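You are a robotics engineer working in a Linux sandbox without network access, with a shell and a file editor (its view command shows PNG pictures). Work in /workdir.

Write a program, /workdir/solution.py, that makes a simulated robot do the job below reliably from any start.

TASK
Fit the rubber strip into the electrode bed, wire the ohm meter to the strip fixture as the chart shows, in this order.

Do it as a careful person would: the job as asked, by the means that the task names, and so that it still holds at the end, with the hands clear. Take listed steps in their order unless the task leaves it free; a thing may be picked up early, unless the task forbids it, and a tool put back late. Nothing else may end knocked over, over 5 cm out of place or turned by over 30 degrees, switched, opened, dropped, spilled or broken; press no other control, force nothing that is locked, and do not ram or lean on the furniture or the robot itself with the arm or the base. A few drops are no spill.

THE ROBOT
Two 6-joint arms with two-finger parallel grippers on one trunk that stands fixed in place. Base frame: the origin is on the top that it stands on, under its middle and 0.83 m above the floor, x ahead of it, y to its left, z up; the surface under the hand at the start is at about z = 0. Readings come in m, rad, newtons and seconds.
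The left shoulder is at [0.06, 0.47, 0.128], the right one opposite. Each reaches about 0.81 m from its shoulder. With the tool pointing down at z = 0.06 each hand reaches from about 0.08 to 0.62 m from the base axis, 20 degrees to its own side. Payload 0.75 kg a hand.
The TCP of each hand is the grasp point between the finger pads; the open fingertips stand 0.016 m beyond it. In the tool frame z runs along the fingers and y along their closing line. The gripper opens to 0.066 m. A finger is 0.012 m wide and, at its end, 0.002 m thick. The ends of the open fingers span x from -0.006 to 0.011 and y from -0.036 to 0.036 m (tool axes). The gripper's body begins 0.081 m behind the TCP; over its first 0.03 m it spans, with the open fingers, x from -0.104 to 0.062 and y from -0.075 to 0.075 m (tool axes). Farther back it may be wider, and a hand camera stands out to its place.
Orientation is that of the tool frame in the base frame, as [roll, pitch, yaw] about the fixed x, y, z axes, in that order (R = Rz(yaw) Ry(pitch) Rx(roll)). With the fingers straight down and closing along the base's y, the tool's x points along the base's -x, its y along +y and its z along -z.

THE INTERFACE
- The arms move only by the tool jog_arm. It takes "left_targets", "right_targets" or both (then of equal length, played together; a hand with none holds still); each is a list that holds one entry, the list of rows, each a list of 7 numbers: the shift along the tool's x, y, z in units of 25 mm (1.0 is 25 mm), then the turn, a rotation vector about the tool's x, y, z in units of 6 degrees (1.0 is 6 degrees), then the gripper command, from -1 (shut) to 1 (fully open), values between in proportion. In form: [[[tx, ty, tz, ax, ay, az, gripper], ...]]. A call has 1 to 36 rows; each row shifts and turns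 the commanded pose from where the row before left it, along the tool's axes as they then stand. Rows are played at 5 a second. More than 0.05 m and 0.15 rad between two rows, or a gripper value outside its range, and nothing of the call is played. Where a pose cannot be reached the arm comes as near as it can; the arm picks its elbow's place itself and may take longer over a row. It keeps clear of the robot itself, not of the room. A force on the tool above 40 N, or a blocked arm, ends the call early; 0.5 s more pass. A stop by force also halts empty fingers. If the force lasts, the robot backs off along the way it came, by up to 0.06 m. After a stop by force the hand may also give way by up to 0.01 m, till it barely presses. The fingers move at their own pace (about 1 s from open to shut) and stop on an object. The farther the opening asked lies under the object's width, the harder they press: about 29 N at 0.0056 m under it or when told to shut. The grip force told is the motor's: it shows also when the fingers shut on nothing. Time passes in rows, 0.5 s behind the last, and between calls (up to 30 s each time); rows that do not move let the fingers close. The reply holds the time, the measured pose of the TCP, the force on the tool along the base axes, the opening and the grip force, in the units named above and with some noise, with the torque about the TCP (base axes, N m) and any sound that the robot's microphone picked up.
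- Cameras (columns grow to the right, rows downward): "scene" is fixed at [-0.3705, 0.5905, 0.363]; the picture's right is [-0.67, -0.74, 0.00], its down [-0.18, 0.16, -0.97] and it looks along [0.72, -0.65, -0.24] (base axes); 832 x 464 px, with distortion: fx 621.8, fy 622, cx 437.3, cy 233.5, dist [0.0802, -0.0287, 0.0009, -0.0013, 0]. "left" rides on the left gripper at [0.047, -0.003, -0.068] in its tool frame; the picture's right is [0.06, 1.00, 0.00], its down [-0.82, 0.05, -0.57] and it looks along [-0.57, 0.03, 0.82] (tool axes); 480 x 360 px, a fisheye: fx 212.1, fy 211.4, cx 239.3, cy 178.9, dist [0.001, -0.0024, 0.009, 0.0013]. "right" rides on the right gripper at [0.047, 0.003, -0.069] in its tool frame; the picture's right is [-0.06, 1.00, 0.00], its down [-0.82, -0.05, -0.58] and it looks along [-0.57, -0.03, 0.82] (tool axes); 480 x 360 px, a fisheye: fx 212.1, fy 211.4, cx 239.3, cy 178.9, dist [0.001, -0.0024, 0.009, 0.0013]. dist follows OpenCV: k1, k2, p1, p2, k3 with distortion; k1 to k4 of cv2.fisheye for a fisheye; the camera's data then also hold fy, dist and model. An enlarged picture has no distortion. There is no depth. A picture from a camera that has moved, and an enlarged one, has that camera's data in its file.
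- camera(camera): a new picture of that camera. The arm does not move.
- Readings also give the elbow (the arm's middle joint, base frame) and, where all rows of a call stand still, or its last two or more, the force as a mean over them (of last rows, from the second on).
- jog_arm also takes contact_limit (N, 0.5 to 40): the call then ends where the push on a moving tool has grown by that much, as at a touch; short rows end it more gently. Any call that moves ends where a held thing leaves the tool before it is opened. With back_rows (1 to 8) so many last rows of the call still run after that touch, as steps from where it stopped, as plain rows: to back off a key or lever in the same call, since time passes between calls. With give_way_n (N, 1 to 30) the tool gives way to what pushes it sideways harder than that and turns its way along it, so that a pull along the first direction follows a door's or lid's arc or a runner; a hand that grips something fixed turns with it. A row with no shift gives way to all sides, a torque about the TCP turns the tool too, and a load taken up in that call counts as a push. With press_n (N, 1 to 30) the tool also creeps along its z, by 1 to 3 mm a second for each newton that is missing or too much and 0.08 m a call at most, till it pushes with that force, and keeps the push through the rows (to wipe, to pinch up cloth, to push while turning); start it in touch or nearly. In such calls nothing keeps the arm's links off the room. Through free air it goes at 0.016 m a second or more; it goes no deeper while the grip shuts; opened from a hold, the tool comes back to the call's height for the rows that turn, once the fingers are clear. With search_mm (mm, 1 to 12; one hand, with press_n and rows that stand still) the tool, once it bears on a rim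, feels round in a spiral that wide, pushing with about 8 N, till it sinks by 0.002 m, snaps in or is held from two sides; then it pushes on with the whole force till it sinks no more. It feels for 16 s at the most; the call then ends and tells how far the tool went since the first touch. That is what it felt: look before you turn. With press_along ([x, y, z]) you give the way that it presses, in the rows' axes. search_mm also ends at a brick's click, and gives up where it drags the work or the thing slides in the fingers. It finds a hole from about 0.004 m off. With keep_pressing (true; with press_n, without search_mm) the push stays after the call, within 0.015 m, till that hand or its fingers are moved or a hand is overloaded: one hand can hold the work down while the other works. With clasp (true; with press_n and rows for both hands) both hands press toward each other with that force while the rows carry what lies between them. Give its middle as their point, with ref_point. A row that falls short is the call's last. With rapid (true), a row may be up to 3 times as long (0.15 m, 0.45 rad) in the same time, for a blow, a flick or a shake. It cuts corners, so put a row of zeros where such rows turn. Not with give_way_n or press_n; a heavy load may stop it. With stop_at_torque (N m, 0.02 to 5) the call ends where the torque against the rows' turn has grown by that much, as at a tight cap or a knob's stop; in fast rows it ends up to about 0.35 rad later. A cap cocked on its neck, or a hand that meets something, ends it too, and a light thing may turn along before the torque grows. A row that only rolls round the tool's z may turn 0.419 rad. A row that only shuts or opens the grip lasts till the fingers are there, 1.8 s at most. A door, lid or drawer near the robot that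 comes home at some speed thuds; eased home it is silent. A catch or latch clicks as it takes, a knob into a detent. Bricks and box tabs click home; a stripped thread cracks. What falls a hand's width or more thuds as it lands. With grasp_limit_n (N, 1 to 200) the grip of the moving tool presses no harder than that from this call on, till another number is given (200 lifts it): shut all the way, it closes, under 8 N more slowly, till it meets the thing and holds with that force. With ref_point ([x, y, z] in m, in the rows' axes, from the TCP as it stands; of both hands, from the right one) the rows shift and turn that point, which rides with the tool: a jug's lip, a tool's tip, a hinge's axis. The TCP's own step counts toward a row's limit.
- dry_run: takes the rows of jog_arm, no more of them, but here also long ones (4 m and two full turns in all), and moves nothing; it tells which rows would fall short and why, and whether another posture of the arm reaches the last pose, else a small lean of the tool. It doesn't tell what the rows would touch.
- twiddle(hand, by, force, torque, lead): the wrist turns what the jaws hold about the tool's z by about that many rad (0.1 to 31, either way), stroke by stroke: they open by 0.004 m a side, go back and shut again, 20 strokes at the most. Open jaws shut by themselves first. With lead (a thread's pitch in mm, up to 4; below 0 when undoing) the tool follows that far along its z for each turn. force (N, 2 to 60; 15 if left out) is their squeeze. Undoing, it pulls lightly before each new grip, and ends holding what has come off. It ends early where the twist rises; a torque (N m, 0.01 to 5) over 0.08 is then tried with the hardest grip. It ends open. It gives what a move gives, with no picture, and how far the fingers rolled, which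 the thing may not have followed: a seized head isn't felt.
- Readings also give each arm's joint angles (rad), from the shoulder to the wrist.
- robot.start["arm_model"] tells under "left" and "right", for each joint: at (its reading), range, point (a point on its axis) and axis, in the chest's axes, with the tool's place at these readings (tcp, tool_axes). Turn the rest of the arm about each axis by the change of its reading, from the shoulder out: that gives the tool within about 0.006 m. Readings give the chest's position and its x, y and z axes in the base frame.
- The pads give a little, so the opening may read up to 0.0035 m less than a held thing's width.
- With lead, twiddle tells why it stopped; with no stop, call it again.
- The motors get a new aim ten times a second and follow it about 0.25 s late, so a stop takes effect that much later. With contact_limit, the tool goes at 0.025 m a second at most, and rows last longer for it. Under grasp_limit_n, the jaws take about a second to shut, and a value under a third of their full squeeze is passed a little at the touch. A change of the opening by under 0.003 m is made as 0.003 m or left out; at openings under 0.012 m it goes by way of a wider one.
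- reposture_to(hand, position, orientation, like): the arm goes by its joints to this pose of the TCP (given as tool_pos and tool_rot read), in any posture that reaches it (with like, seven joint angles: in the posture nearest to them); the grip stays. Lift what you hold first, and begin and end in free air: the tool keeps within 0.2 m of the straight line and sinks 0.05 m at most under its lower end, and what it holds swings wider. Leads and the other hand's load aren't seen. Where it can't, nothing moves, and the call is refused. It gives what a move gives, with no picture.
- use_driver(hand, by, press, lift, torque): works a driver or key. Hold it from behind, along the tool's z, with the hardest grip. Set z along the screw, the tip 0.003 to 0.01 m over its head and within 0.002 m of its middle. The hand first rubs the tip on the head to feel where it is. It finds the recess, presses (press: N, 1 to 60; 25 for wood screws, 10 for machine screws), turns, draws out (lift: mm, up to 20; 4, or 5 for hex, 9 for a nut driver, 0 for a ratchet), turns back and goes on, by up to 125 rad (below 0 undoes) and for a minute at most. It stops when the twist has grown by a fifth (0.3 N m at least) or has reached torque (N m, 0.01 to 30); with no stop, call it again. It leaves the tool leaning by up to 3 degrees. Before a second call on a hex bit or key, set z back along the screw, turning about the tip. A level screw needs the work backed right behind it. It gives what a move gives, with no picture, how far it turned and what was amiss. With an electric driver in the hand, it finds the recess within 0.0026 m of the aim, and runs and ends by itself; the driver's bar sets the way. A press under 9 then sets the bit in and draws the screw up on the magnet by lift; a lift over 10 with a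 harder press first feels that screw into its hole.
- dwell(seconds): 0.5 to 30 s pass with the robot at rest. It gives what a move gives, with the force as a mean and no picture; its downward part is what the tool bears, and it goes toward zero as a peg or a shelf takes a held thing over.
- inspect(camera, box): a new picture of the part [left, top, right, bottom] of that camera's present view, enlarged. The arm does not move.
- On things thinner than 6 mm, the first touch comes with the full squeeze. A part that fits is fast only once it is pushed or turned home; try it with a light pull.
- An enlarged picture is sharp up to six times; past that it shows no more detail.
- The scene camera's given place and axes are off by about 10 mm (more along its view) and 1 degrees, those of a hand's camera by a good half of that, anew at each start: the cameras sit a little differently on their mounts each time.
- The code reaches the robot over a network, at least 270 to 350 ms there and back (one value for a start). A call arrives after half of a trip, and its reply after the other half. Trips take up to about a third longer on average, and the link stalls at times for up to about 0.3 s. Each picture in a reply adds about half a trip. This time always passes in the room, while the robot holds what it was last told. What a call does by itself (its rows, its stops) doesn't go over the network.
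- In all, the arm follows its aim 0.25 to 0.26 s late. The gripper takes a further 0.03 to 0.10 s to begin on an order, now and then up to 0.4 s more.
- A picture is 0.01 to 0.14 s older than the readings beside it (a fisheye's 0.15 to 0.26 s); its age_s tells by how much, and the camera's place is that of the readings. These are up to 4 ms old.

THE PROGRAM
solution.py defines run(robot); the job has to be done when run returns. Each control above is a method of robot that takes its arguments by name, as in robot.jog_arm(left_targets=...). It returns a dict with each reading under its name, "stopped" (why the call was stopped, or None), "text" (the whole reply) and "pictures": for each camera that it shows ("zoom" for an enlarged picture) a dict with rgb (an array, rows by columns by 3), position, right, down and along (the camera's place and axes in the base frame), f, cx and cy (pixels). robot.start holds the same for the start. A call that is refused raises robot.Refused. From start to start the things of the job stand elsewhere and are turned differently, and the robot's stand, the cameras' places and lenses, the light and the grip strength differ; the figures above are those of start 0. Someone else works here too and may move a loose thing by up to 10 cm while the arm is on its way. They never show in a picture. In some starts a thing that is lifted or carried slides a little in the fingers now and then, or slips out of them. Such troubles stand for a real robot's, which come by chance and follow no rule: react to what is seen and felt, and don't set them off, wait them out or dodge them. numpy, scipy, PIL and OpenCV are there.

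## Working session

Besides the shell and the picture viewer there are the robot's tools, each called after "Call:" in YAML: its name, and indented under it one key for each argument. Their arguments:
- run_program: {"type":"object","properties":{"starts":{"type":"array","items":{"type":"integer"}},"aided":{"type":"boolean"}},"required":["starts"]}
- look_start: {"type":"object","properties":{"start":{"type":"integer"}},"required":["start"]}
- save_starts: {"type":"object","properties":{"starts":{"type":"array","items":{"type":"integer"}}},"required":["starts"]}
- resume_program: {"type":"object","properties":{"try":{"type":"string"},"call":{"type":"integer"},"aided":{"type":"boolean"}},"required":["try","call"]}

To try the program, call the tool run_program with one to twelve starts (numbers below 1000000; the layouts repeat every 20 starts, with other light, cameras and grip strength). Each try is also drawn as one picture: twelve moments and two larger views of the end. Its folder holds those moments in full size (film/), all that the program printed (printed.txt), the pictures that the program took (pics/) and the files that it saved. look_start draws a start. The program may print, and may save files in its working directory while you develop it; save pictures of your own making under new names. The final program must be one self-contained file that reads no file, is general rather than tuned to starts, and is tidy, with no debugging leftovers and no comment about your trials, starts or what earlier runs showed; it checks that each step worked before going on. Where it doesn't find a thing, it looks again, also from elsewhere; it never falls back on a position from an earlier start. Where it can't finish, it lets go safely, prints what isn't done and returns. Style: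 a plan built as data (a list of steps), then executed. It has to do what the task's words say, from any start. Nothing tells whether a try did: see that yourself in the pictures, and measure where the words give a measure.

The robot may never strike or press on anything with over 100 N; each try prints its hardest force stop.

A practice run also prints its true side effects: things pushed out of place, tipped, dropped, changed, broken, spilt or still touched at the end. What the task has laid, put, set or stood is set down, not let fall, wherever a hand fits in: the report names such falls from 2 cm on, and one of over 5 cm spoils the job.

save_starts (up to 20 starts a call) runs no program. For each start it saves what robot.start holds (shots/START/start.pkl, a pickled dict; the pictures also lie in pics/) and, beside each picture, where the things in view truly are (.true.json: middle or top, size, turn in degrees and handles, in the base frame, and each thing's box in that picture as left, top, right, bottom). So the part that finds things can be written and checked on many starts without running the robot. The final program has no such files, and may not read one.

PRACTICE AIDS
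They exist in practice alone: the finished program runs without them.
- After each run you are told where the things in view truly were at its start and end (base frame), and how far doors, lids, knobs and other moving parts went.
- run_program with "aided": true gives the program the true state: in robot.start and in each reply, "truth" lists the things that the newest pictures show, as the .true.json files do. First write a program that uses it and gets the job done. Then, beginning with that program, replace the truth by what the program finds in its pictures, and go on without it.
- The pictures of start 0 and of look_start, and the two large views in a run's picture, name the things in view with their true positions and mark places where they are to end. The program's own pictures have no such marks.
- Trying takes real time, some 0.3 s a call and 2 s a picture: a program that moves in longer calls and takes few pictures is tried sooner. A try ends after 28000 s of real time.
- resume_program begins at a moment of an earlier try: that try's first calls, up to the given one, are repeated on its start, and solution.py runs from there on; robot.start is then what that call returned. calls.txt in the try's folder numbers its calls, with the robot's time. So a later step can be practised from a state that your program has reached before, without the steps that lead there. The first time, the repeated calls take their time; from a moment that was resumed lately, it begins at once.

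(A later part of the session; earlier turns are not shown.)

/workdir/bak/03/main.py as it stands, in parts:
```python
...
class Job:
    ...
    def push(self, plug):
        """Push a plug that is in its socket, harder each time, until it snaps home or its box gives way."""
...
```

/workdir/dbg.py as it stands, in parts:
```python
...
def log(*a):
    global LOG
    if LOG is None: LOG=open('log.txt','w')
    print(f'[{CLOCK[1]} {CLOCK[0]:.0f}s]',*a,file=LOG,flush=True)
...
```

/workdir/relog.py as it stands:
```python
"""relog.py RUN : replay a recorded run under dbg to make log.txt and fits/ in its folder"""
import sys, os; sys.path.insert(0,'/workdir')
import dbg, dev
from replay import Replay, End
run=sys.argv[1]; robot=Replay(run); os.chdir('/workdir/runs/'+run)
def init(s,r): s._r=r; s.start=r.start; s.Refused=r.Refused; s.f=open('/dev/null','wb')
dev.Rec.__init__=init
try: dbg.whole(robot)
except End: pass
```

```bash
cd /workdir && cat t_push.py | head -60; ls runs/*/log.txt | sed 's/_start.*//' | sort | uniq -c | tail -12; ls runs/039*/ | head -20
```

```text
import re,sys
for run in sys.argv[1:]:
    print('==',run); cur=None; line=''
    for l in open(f'runs/{run}/log.txt'):
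        m=re.search(r'\[(\d+) .*press (.*) (\d+) ahead (\S+) tip \[(.*?)\] F \[(.*?)\] (\S+) (.*)',l)
        if m:
            n,name,f,ah,tip,F,heard,st=m.groups(); tip=[float(x) for x in tip.split()]
            if f=='3': continue
            if name!=cur or f=='14':
                if line: print(line)
                cur=name; line=f'c{n} {name.replace(" plug for","")}:'
            line+=f' {f}>{tip[0]:.1f},{tip[1]:.1f},{tip[2]:.1f}'+('*' if 'snap' in heard else '')+('B' if st!='None' else '')
        elif 'home?' in l and 'False' in l or 'PRINT' in l:
            if line: print(line); line=''; cur=None
            print('   ',re.sub(r'\s+',' ',l)[:110])
    if line: print(line)
      1 runs/027
      1 runs/028
      1 runs/029
      8 runs/030
      6 runs/031
      8 runs/033
      8 runs/034
      8 runs/035
      4 runs/036
      8 runs/037
      7 runs/038
      6 runs/041
runs/039_start802/:
calls.pkl
calls.txt
film
film.png
pics
printed.txt
solution.py

runs/039_start803/:
calls.pkl
calls.txt
film
film.png
pics
printed.txt
solution.py

runs/039_start805/:
calls.pkl
```

```bash
cd /workdir && cat > t_push2.py <<'EOF'
import re,sys,glob,collections
rows=[]
for f in sorted(sum((glob.glob(f'runs/{p}_*/log.txt') for p in sys.argv[1:]),[])):
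    cur=None
    for l in open(f):
        m=re.match(r'\[(\d+) \d+s\] (.*)',l)
        if not m: continue
        n,t=m.groups()
        if t.startswith('> push'):
            w=t.split(); cur=dict(run=f.split('/')[1],call=n,col=w[2],box=w[6],start=[float(x) for x in w[7:13]],J3=float(w[14]),roll=w[16],steps=[],res='creep'); rows.append(cur)
        elif t.startswith('> '): cur=None
        elif cur and t.startswith('  F '):
            w=t.replace('[',' ').replace(']',' ').split(); cur['steps'].append([float(w[1])]+[float(x) for x in w[4:10]])
        elif cur and t.startswith('  JAB'):
            w=t.replace('[',' ').replace(']',' ').split(); cur['jab']=[float(x) for x in w[4:10]]
        elif cur and t.startswith('  END'): cur['res']='ok' if 'fast True' in t else 'jam'
c=collections.Counter((r['box'],r['res']) for r in rows); print(c)
c=collections.Counter((r['box'],r['col'],r['res']) for r in rows if r['res']!='ok'); print(sorted(c.items()))
for r in rows:
    if r['res']!='ok': print(r['run'][:3],r['run'][-3:],r['call'],r['col'],r['box'],r['res'],'J3',r['J3'],'r',r['roll'],'| st',*r['start'][:3],'|',' '.join('%.0f:%.1f,%.1f,%.1f'%tuple(s[:4]) for s in r['steps']),'| jab',*r.get('jab',[]))
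import pickle; pickle.dump(rows,open('/tmp/push.pkl','wb'))
EOF
touch quiet; ls runs | grep ^039 | xargs -P2 -n1 sh -c 'OMP_NUM_THREADS=1 timeout 250 python3 relog.py $0 >/dev/null 2>&1' ; python3 t_push2.py 037 038 039 041
```

```text
Counter({('meter', 'ok'): 106, ('fixture', 'ok'): 104, ('fixture', 'jam'): 10, ('fixture', 'creep'): 3, ('meter', 'jam'): 3, ('meter', 'creep'): 2})
[(('fixture', 'black', 'creep'), 1), (('fixture', 'black', 'jam'), 3), (('fixture', 'blue', 'creep'), 1), (('fixture', 'blue', 'jam'), 2), (('fixture', 'green', 'jam'), 2), (('fixture', 'red', 'jam'), 2), (('fixture', 'yellow', 'creep'), 1), (('fixture', 'yellow', 'jam'), 1), (('meter', 'black', 'creep'), 1), (('meter', 'black', 'jam'), 2), (('meter', 'yellow', 'creep'), 1), (('meter', 'yellow', 'jam'), 1)]
037 544 205 green fixture jam J3 1.88 r 0 | st -1.9 0.6 -0.2 | 0:3.0,-0.5,0.0 3:5.0,0.1,-0.3 | jab 24.2 -3.1 -0.7 -0.6 0.5 0.2
038 541 132 yellow meter creep J3 2.03 r 0 | st -3.0 -0.5 -0.3 | 0:2.1,-1.3,-0.5 3:2.4,-0.9,-0.3 6:2.3,-0.8,-0.4 9:2.4,-0.7,-0.5 | jab
038 541 204 black fixture jam J3 2.02 r 0 | st -1.5 0.0 -0.1 | 0:2.3,0.6,0.0 3:2.4,0.5,-0.1 6:6.9,-0.5,0.6 | jab 21.9 -2.6 0.1 -0.7 0.1 0.4
038 542 177 black fixture creep J3 1.94 r 0 | st -1.7 0.8 0.4 | 0:1.5,0.3,-1.0 3:1.7,0.3,-0.8 6:1.8,0.4,-0.8 9:1.8,0.4,-0.8 | jab
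038 543 173 blue fixture jam J3 1.47 r 0 | st -3.1 0.1 -0.7 | 0:3.1,-0.2,-0.4 3:5.2,0.1,0.2 | jab 14.9 0.5 -0.1 0.4 0.5 -0.5
039 803 144 blue fixture jam J3 1.47 r 0 | st -1.7 0.5 0.1 | 0:2.5,-0.7,-0.2 3:5.2,-0.1,0.0 | jab 15.5 0.3 -0.2 0.1 0.4 -0.1
039 803 200 red fixture jam J3 1.05 r 0 | st -2.6 1.0 -0.2 | 0:2.7,-1.1,-0.6 3:6.3,-0.1,-0.3 | jab 15.1 1.3 -0.7 0.4 0.6 0.4
039 806 105 yellow fixture jam J3 1.93 r 0 | st -2.1 0.2 0.9 | 0:2.2,1.2,-0.0 3:2.7,0.7,-0.8 6:2.8,0.6,-1.0 9:9.3,-0.7,0.2 | jab 18.4 0.1 0.0 -0.0 0.1 0.2
039 811 172 yellow fixture creep J3 1.56 r 0 | st -2.1 0.5 0.7 | 0:0.7,2.4,0.1 3:0.9,2.5,0.1 6:0.8,2.3,0.1 9:1.2,1.9,-0.3 | jab
039 813 140 black fixture jam J3 1.99 r 0 | st -2.1 2.0 0.7 | 0:0.8,2.7,0.4 3:0.7,3.4,0.3 6:0.7,3.5,0.1 9:6.1,-0.0,-0.2 | jab 15.4 -0.4 -0.1 0.1 0.2 0.4
041 900 100 yellow meter jam J3 2.09 r 0 | st -3.1 0.2 -0.1 | 0:2.6,0.2,0.5 3:5.8,-0.0,-0.3 | jab 17.6 -0.2 -2.2 0.3 0.7 0.6
041 900 157 black meter jam J3 1.71 r 0 | st -2.4 -0.3 -0.1 | 0:2.5,-0.5,0.4 3:4.4,0.4,-0.0 | jab 15.8 -0.3 0.1 -0.1 0.3 -0.0
041 901 136 black meter jam J3 1.64 r 0 | st -3.6 0.2 -0.6 | 0:1.7,-1.1,-0.5 3:1.7,-0.9,-0.5 6:1.7,-0.6,-0.6 9:7.7,0.5,0.2 | jab 18.1 -1.3 0.2 -0.0 0.5 -0.1
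041 901 180 green fixture jam J3 2.14 r 0 | st -2.4 0.3 0.4 | 0:2.0,-0.4,0.2 3:5.3,0.2,-0.2 | jab 16.3 0.7 -2.1 -0.2 0.7 -0.9
041 903 104 black fixture jam J3 1.6 r 0 | st -2.2 1.3 0.4 | 0:2.6,-0.5,0.2 3:4.1,-0.0,-0.4 | jab 16.8 0.4 -1.0 0.1 0.4 -0.4
041 907 147 red fixture jam J3 1.78 r 0 | st -1.4 0.9 -0.2 | 0:3.0,-0.4,-0.0 3:3.6,-0.4,-0.7 | jab 16.4 0.8 -0.6 0.2 0.5 -0.4
041 911 212 blue fixture creep J3 1.7 r 0 | st -1.0 1.5 0.1 | 0:1.3,0.8,-1.0 3:1.3,0.8,-1.0 6:1.4,0.6,-1.0 9:1.5,0.5,-0.9 | jab
041 915 203 black meter creep J3 1.75 r 0 | st -1.9 -0.3 0.6 | 0:2.3,-0.3,-1.1 3:2.2,-0.2,-1.1 6:2.3,-0.2,-1.1 9:2.5,-0.1,-0.9 | jab
```

```bash
cd /workdir && rm -f quiet; cat p3_shapes.py p4_things.py p5_chart.py
```

```text
# ---------------------------------------------------------------- shapes
# A shape is a function from the camera's place, in the thing's frame, to the edge samples seen from there.

# A finger's outline for shut jaws (tool frame): far flank, far and near corner of its end, near flank.
FINGER = np.array([[-9.2, 2.0, -4.9], [-1.7, -0.1, 15.3], [8.5, 0.0, 15.5], [10.7, 8.6, 1.3]]) * MM

# A box's frame lies on the table under the middle of its front; x points into it.
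BOX_SIZE = {"fixture": np.array([119.2, 93.9, 56.1]) * MM, "meter": np.array([119.0, 93.9, 92.5]) * MM}
SOCKET_PLACES = np.array([[0, 64 - 32 * k, 30] for k in range(5)]) * MM
SOCKET_RINGS = ((8.5 * MM, 1, 24), (4.25 * MM, -1, 12), (2.4 * MM, 1, 8))
BED = np.array([35.7, 0, 71.4]) * MM  # the middle of the bed, level with the top of its brackets
UPRIGHT = np.array([-Y, -Z, X]).T  # the axes of a picture that is taken along x


def finger_outline(opening, side):
    return (FINGER + Y * opening / 2) * [1, side, 1]


def fingers_shape(opening):
    parts = []
    for side in (1, -1):
        flank, far, near, back = finger_outline(opening, side)
        parts += [line(far, flank, -side * Y, 1, 16), line(far, near, -side * Y, 1, 10, 0.15),
                  line(near, back, Z + side * Y / 2, 1, 16)]
    return lambda eye: np.vstack(parts)


def bracket_edges():
    parts = []
    for end in (1, -1):
        def at(x, y):
            return BED + np.array([x, end * y, 0]) * MM
        parts += [line(at(-15, 55), at(15, 55), Y, 0, 12), line(at(-11, 51), at(11, 51), -end * Y, -1, 8)]
        for f in (1, -1):
            parts += [line(at(15 * f, 30), at(15 * f, 55), X, 0, 10),
                      line(at(11 * f, 30), at(11 * f, 51), -f * X, -1, 8),
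                      line(at(11 * f, 30), at(15 * f, 30), Y, 0, 3, 0.3)]
    return np.vstack(parts)


def box_shape(name, density=1, filled=()):
    depth, half, height = BOX_SIZE[name]
    empty = [place for place in SOCKET_PLACES if not any(np.allclose(place, other) for other in filled)]
    front = [ring(place, radius, sign, count * density) for place in empty for radius, sign, count in SOCKET_RINGS]
    front += [line([0, -half, 0], [0, half, 0], Z, 1, 24 * density)]
    top = [line([0, -half, height], [0, half, height], Z, 0, 16 * density)]
    for s in (1, -1):
        front += [line([0, s * half, 0], [0, s * half, height], -s * Y, 1, 10)]
        top += [line([0, s * half, height], [depth, s * half, height], Y, 0, 12)]
    if name == "fixture":
        top += [bracket_edges()]

    def shape(eye):
        return np.vstack(top + front if unit(eye - SOCKET_PLACES[2])[0] < -0.25 else top)
    return shape


def socket_shape(place):
    edges = np.vstack([ring(place, radius, sign, 2 * count) for radius, sign, count in SOCKET_RINGS])
    return lambda eye: edges


def whiteness(rgb):
    return rgb.min(-1)


def sockets_template(grain):
    """The row of sockets of either box, as its whiteness looks from straight ahead."""
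    y, z = np.meshgrid(np.arange(-54, 55) * grain, np.arange(-9, 10) * grain)
    radius = np.min([np.hypot(y - place[1], z) for place in SOCKET_PLACES], 0)
    dark = (radius < 8.5 * MM) & ((radius > 4.25 * MM) | (radius < 2.4 * MM))
    return blur(1 - dark.astype(np.float32), 1.0)


def find_box(picture, name):
    """Search a whole picture for a box by its row of sockets; gives its pose in the camera's frame, or None."""
    grain = 1.5 * MM
    template = sockets_template(grain)
    origin = picture.eye[:3, 3]
    sight = np.array([0.2, 0, SOCKET_PLACES[2, 2] - origin[2]])
    guesses = []
    for scale in 1.05 ** np.arange(-9, 8):
        for roll in np.arange(-9, 10, 3) * DEG:
            plane = pose(origin + scale * sight, turn(X * roll) @ UPRIGHT)
            flat, seen = picture.flatten(plane, (0.6, 0.24), grain)
            match = cv2.matchTemplate(blur(whiteness(flat), 0.8) * seen, template, cv2.TM_CCOEFF_NORMED)
            for _ in range(2):
                _, score, _, corner = cv2.minMaxLoc(match)
                match[:, max(0, corner[0] - 90):corner[0] + 90] = 0
                pixel = np.add(corner, np.array(template.shape[::-1]) // 2) - np.array(seen.shape[::-1]) // 2
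                T = plane @ pose(np.r_[pixel * grain, 0], UPRIGHT.T) @ pose(-SOCKET_PLACES[2])
                if score > 0.45 and box_kind(picture, T) == name:
                    guesses.append((score, inv(picture.eye) @ T))
    fits = [fit_shape(picture, whiteness(picture.rgb), box_shape(name), T, spread(6, 4))
            for _, T in sorted(guesses, key=lambda guess: -guess[0])[:4]]
    best = max(fits, key=lambda fit: fit.count, default=None)
    return best.T if best and best.share > 0.6 and best.count > 150 else None


def socket_colours(picture, box):
    rims = np.array([ring(place, 6.4 * MM, 0, 12)[:, :3] for place in SOCKET_PLACES])
    return sample(picture.rgb, picture.project(apply(inv(picture.eye) @ box, rims))).mean(1)


def box_kind(picture, box):
    """The meter's sockets are coloured, the fixture's are grey."""
    colours = socket_colours(picture, box)[:4]
    shares = colours / (colours.sum(1, keepdims=True) + 1)
    return "meter" if shares.std(0).max() > 0.035 else "fixture"


# ---------------------------------------------------------------- loose things

def solid_outline(parts, eye, spacing, hiders=()):
    """Edge samples round convex parts, each a cloud of corners, as seen from eye; the tone falls outward."""
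    ahead = unit(parts[0].mean(0) - eye)
    across = unit(np.cross(ahead, Y if abs(ahead[1]) < 0.7 else X))
    axes = np.array([across, np.cross(ahead, across), ahead])

    def flat(points):
        seen = (points - eye) @ axes.T
        return (1000 * seen[:, :2] / seen[:, 2:]).astype(np.float32)

    hulls = [part[cv2.convexHull(flat(part), returnPoints=False)[:, 0]] for part in [*parts, *hiders]]
    rows = []
    for hull in hulls[:len(parts)]:
        loop = np.vstack([hull, hull[:1]])
        way = np.r_[0, np.cumsum(np.linalg.norm(np.diff(flat(loop), axis=0), axis=1))]
        at = np.arange(0, way[-1], 1000 * spacing / np.linalg.norm(hull.mean(0) - eye))
        k = np.searchsorted(way, at, side="right") - 1
        points = loop[k] + ((at - way[k]) / (way[k + 1] - way[k]))[:, None] * (loop[k + 1] - loop[k])
        tangent = unit(loop[k + 1] - loop[k])
        out = unit(np.cross(tangent, points - eye))
        out *= np.sign((out * (points - hull.mean(0))).sum(1))[:, None]
        others = [flat(other) for other in hulls if other is not hull]
        free = [all(cv2.pointPolygonTest(other, (float(u), float(v)), True) < -3 for other in others)
                for u, v in flat(points)]
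        rows.append(np.c_[points, tangent, out, -np.ones(len(k))][free])
    return np.vstack(rows)


def corners(low, high, rounding=0.0):
    signs = np.array(list(product((-1, 1), repeat=3)))
    ball = unit(np.array([v for v in product(range(3), repeat=3) if max(v) == 2], float))
    middle, half = np.add(low, high) / 2, np.subtract(high, low) / 2
    return np.unique((middle + signs[:, None] * (half - rounding + rounding * ball)).reshape(-1, 3), axis=0)


def cone(*ends):
    return np.vstack([ring(X * x, radius, 0, 24)[:, :3] for x, radius in ends])


# A plug's frame lies at the root of its pin; x points along the pin.
PIN = 18 * MM
CORD_LENGTH = 0.42
PLUG_BODY = corners([-30, -6, -6], [0, 6, 6], 2) * MM
PLUG_RELIEF = cone((-30, 4.5), (-40, 3)) * MM
PLUG_CORD = cone((-40, 2.5), (-60, 3.5)) * MM
PLUG_PIN = cone((0, 2.5), (18, 2.5)) * MM
SOCKET_RIM = cone((-3, 10), (0, 10)) * MM

# For each colour of lead: its hue in degrees, and the mix of red, green and blue that sets it off from grey.
COLOURS = {"red": (0, [1, -0.5, -0.5]), "yellow": (47, [0.5, 0.5, -1]), "green": (135, [-0.5, 1, -0.5]),
           "blue": (220, [-0.5, -0.5, 1]), "black": (None, [-0.5, -0.5, -0.5])}

# A template is a list of (x from, x to, |y| from, |y| to, weight), in mm: the weighted means that make its score.
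PLUG_TEMPLATE = [(-27, -3, 3, 5.5, 0.8), (-48, -30, 0, 2, 0.2), (-30, 0, 11, 15, -0.5), (6, 16, 0, 8, -0.6),
                 (-52, -43, 5, 11, -0.4)]
STRIP_TEMPLATE = [(-47, 47, 0, 8, 1.0), (-50, 50, 15, 21, -0.7), (-63, -55, 0, 10, -0.3), (55, 63, 0, 10, -0.3)]

# The strip's frame lies in its middle; x runs along it.
STRIP = corners([-50, -10, -3], [50, 10, 3]) * MM
BRACKETS = [corners([30, -15, -11], [55, 15, 6]) * [end * MM, MM, MM] for end in (1, -1)]


def strip_shape(eye, width):
    return solid_outline([STRIP * [1, width / np.ptp(STRIP[:, 1]), 1]], eye, 1.5 * MM)


def plug_shape(eye, swell):
    return solid_outline([PLUG_BODY * [1, swell, swell], PLUG_RELIEF], eye, 0.7 * MM, [PLUG_CORD])


def tone_of(picture, colour):
    return picture.rgb @ np.float32(COLOURS[colour][1])


def table_colour(picture):
    """The table is the darkest part of what a picture shows at its level."""
    flat, seen = picture.flatten(pose(X * 0.4), (0.6, 0.8), 4 * MM)
    brightness = flat[seen].mean(1)
    return np.median(flat[seen][brightness < np.percentile(brightness, 25)], 0)


def redness(rgb):
    return (rgb[..., 0] - rgb[..., 1]) / (rgb.mean(-1) + 1)


def versions_of(picture, colour):
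    """The picture itself. Black things may be no darker than the table: for them also one with its tint lightened."""
    if colour != "black":
        return [picture]
    gain = np.interp(redness(blur(picture.rgb, 1.0)) - redness(picture.table), [-0.055, -0.025], [1, 1.6])
    lighter = copy(picture)
    lighter.rgb = np.minimum(picture.rgb * np.float32(gain)[..., None], 255)
    return [picture, lighter]


def darkness(rgb, table):
    return np.clip((1.7 - rgb.mean(-1) / table.mean()) / 0.4, 0, 1)


def likeness(rgb, colour, grain, table):
    """How much each pixel of a flattened picture looks like this colour, from 0 to 1."""
    hue, saturation, value = cv2.split(cv2.cvtColor(rgb, cv2.COLOR_RGB2HSV))
    if colour == "black":
        around = cv2.medianBlur(value.astype(np.uint8), 2 * int(0.03 / grain) + 1) + 1.0
        grey = np.clip((0.5 - saturation) / 0.15, 0, 1)
        return np.clip((1 - value / around) / 0.4, 0, 1) * grey * darkness(rgb, table)
    off = np.abs((hue - COLOURS[colour][0] + 180) % 360 - 180)
    return np.clip((24 - off) / 8, 0, 1) * np.clip((saturation - 0.3) / 0.2, 0, 1) * (value > 30)


def find_flat(picture, colour, template, middle, size, least, grain=1.5 * MM):
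    """Things of this colour and outline that lie level round a place: (score, pose), the best first."""
    flat, seen = picture.flatten(pose(middle), size, grain)
    like = np.where(seen, likeness(flat, colour, grain, picture.table), 0.25).astype(np.float32)
    half = int(np.abs(np.array(template)[:, :4]).max() * MM / grain) + 3
    u, v = np.meshgrid(*[np.arange(-half, half + 1) * grain / MM] * 2)
    yaws, scores = np.arange(0, 360, 6) * DEG, []
    for yaw in yaws:
        x, y = u * np.cos(yaw) + v * np.sin(yaw), np.abs(v * np.cos(yaw) - u * np.sin(yaw))
        zones = [np.clip(np.min([x - x0, x1 - x, y - y0 if y0 else y1 - y, y1 - y], 0) + 0.5, 0, 1)
                 for x0, x1, y0, y1, _ in template]
        kernel = sum(zone * row[4] / zone.sum() for zone, row in zip(zones, template))
        scores.append(cv2.filter2D(like, -1, kernel.astype(np.float32), borderType=cv2.BORDER_CONSTANT))
    best, which, found = np.max(scores, 0), np.argmax(scores, 0), []
    while best.max() > least and len(found) < 4:
        _, score, _, peak = cv2.minMaxLoc(best)
        place = np.r_[(peak - np.array(best.shape[::-1]) // 2) * grain, 0] + middle
        found.append((score, level(place, yaws[which[peak[::-1]]])))
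        cv2.circle(best, peak, int(0.02 / grain), 0, -1)
    return found


# ---------------------------------------------------------------- the chart

CHART = pose([0.2, 0, 0.17], turn(Y * 15 * DEG))  # roughly its face, in the fixture's frame
CHART_SPAN = apply(CHART, corners([0, -0.15, -0.11], [0, 0.15, 0.11]))


class Mark:
    """A connected patch of print: its middle and size (m; across, down), its mean colour and its glyph."""

    def __init__(self, flat, ink, patch, grain):
        pixels, weights = np.argwhere(patch)[:, ::-1], ink[patch]
        self.size = (np.ptp(pixels, axis=0) + 1) * grain
        self.middle = ((pixels.min(0) + pixels.max(0)) - np.array(ink.shape[::-1])) / 2 * grain
        self.colour = flat[patch].mean(0)
        centre = np.average(pixels, 0, weights)
        reach = 1.5 * np.sqrt(np.average((pixels - centre) ** 2, 0, weights))
        glyph = sample(ink, centre + reach * np.dstack(np.meshgrid(*[np.linspace(-1, 1, 20)] * 2))).ravel()
        self.glyph = unit(glyph - glyph.mean())


def marks_on(picture, face, size, grain):
    """What is printed on a light, upright face that looks along the -x of a pose."""
    flat, seen = picture.flatten(face @ pose(axes=UPRIGHT), size, grain)
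    white = blur(whiteness(flat), 0.7)
    ink = (1 - white / (cv2.dilate(white, np.ones((25, 25))) + 1)) * seen
    _, labels, stats, _ = cv2.connectedComponentsWithStats(np.uint8(ink > 0.27))
    return [Mark(flat, ink, labels == k, grain) for k, area in enumerate(stats[:, 4]) if k and area > 60]


def pair_up(scores):
    """For each row of scores, the column that it has in the best pairing."""
    return linear_sum_assignment(scores, maximize=True)[1]


def colour_places(samples):
    """For each colour of lead, which of five samples has it."""
    mixes = np.array([mix for _, mix in COLOURS.values()])
    return dict(zip(COLOURS, pair_up(mixes @ np.transpose(samples))))


def chart_rows(picture, fixture):
    """The chart's coloured bars, each with the letter at its right end."""
    marks = marks_on(picture, fixture @ CHART, (0.36, 0.26), 1 * MM)
    bars = [mark for mark in marks if mark.size[0] > max(0.05, 2 * mark.size[1])]
    letters = [mark for mark in marks if 0.018 < mark.size[1] < 0.045 and 0.3 < mark.size[0] / mark.size[1] < 0.8]
    return [(bar, letter) for bar, letter in product(bars, letters)
            if (np.abs(letter.middle - bar.middle - [bar.size[0] / 2 + 0.03, 0]) < [0.025, 0.014]).all()]


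def socket_letters(picture, fixture):
    """The letter over each of the fixture's sockets; None for one that can't be seen."""
    faces = [fixture @ pose(place + Z * 0.017) for place in SOCKET_PLACES]
    return [max(marks_on(picture, face, (0.02, 0.016), 0.4 * MM), key=lambda mark: mark.size[1], default=None)
            for face in faces]


def chart_wiring(rows, letters):
    """For each colour of lead, the socket that bears the letter of its row; None unless all five are plain."""
    if len(rows) < len(letters) or None in letters:
        return None
    scores = np.array([[letter.glyph @ mark.glyph for _, mark in rows] for letter in letters])
    chosen = pair_up(scores)
    own = scores[:, chosen].diagonal()
    losses = own - scores[:, chosen]
    if own.min() < 0.6 or (losses + losses.T + np.eye(len(own))).min() < 0.1:
        return None
    return colour_places([rows[k][0].colour for k in chosen])
```

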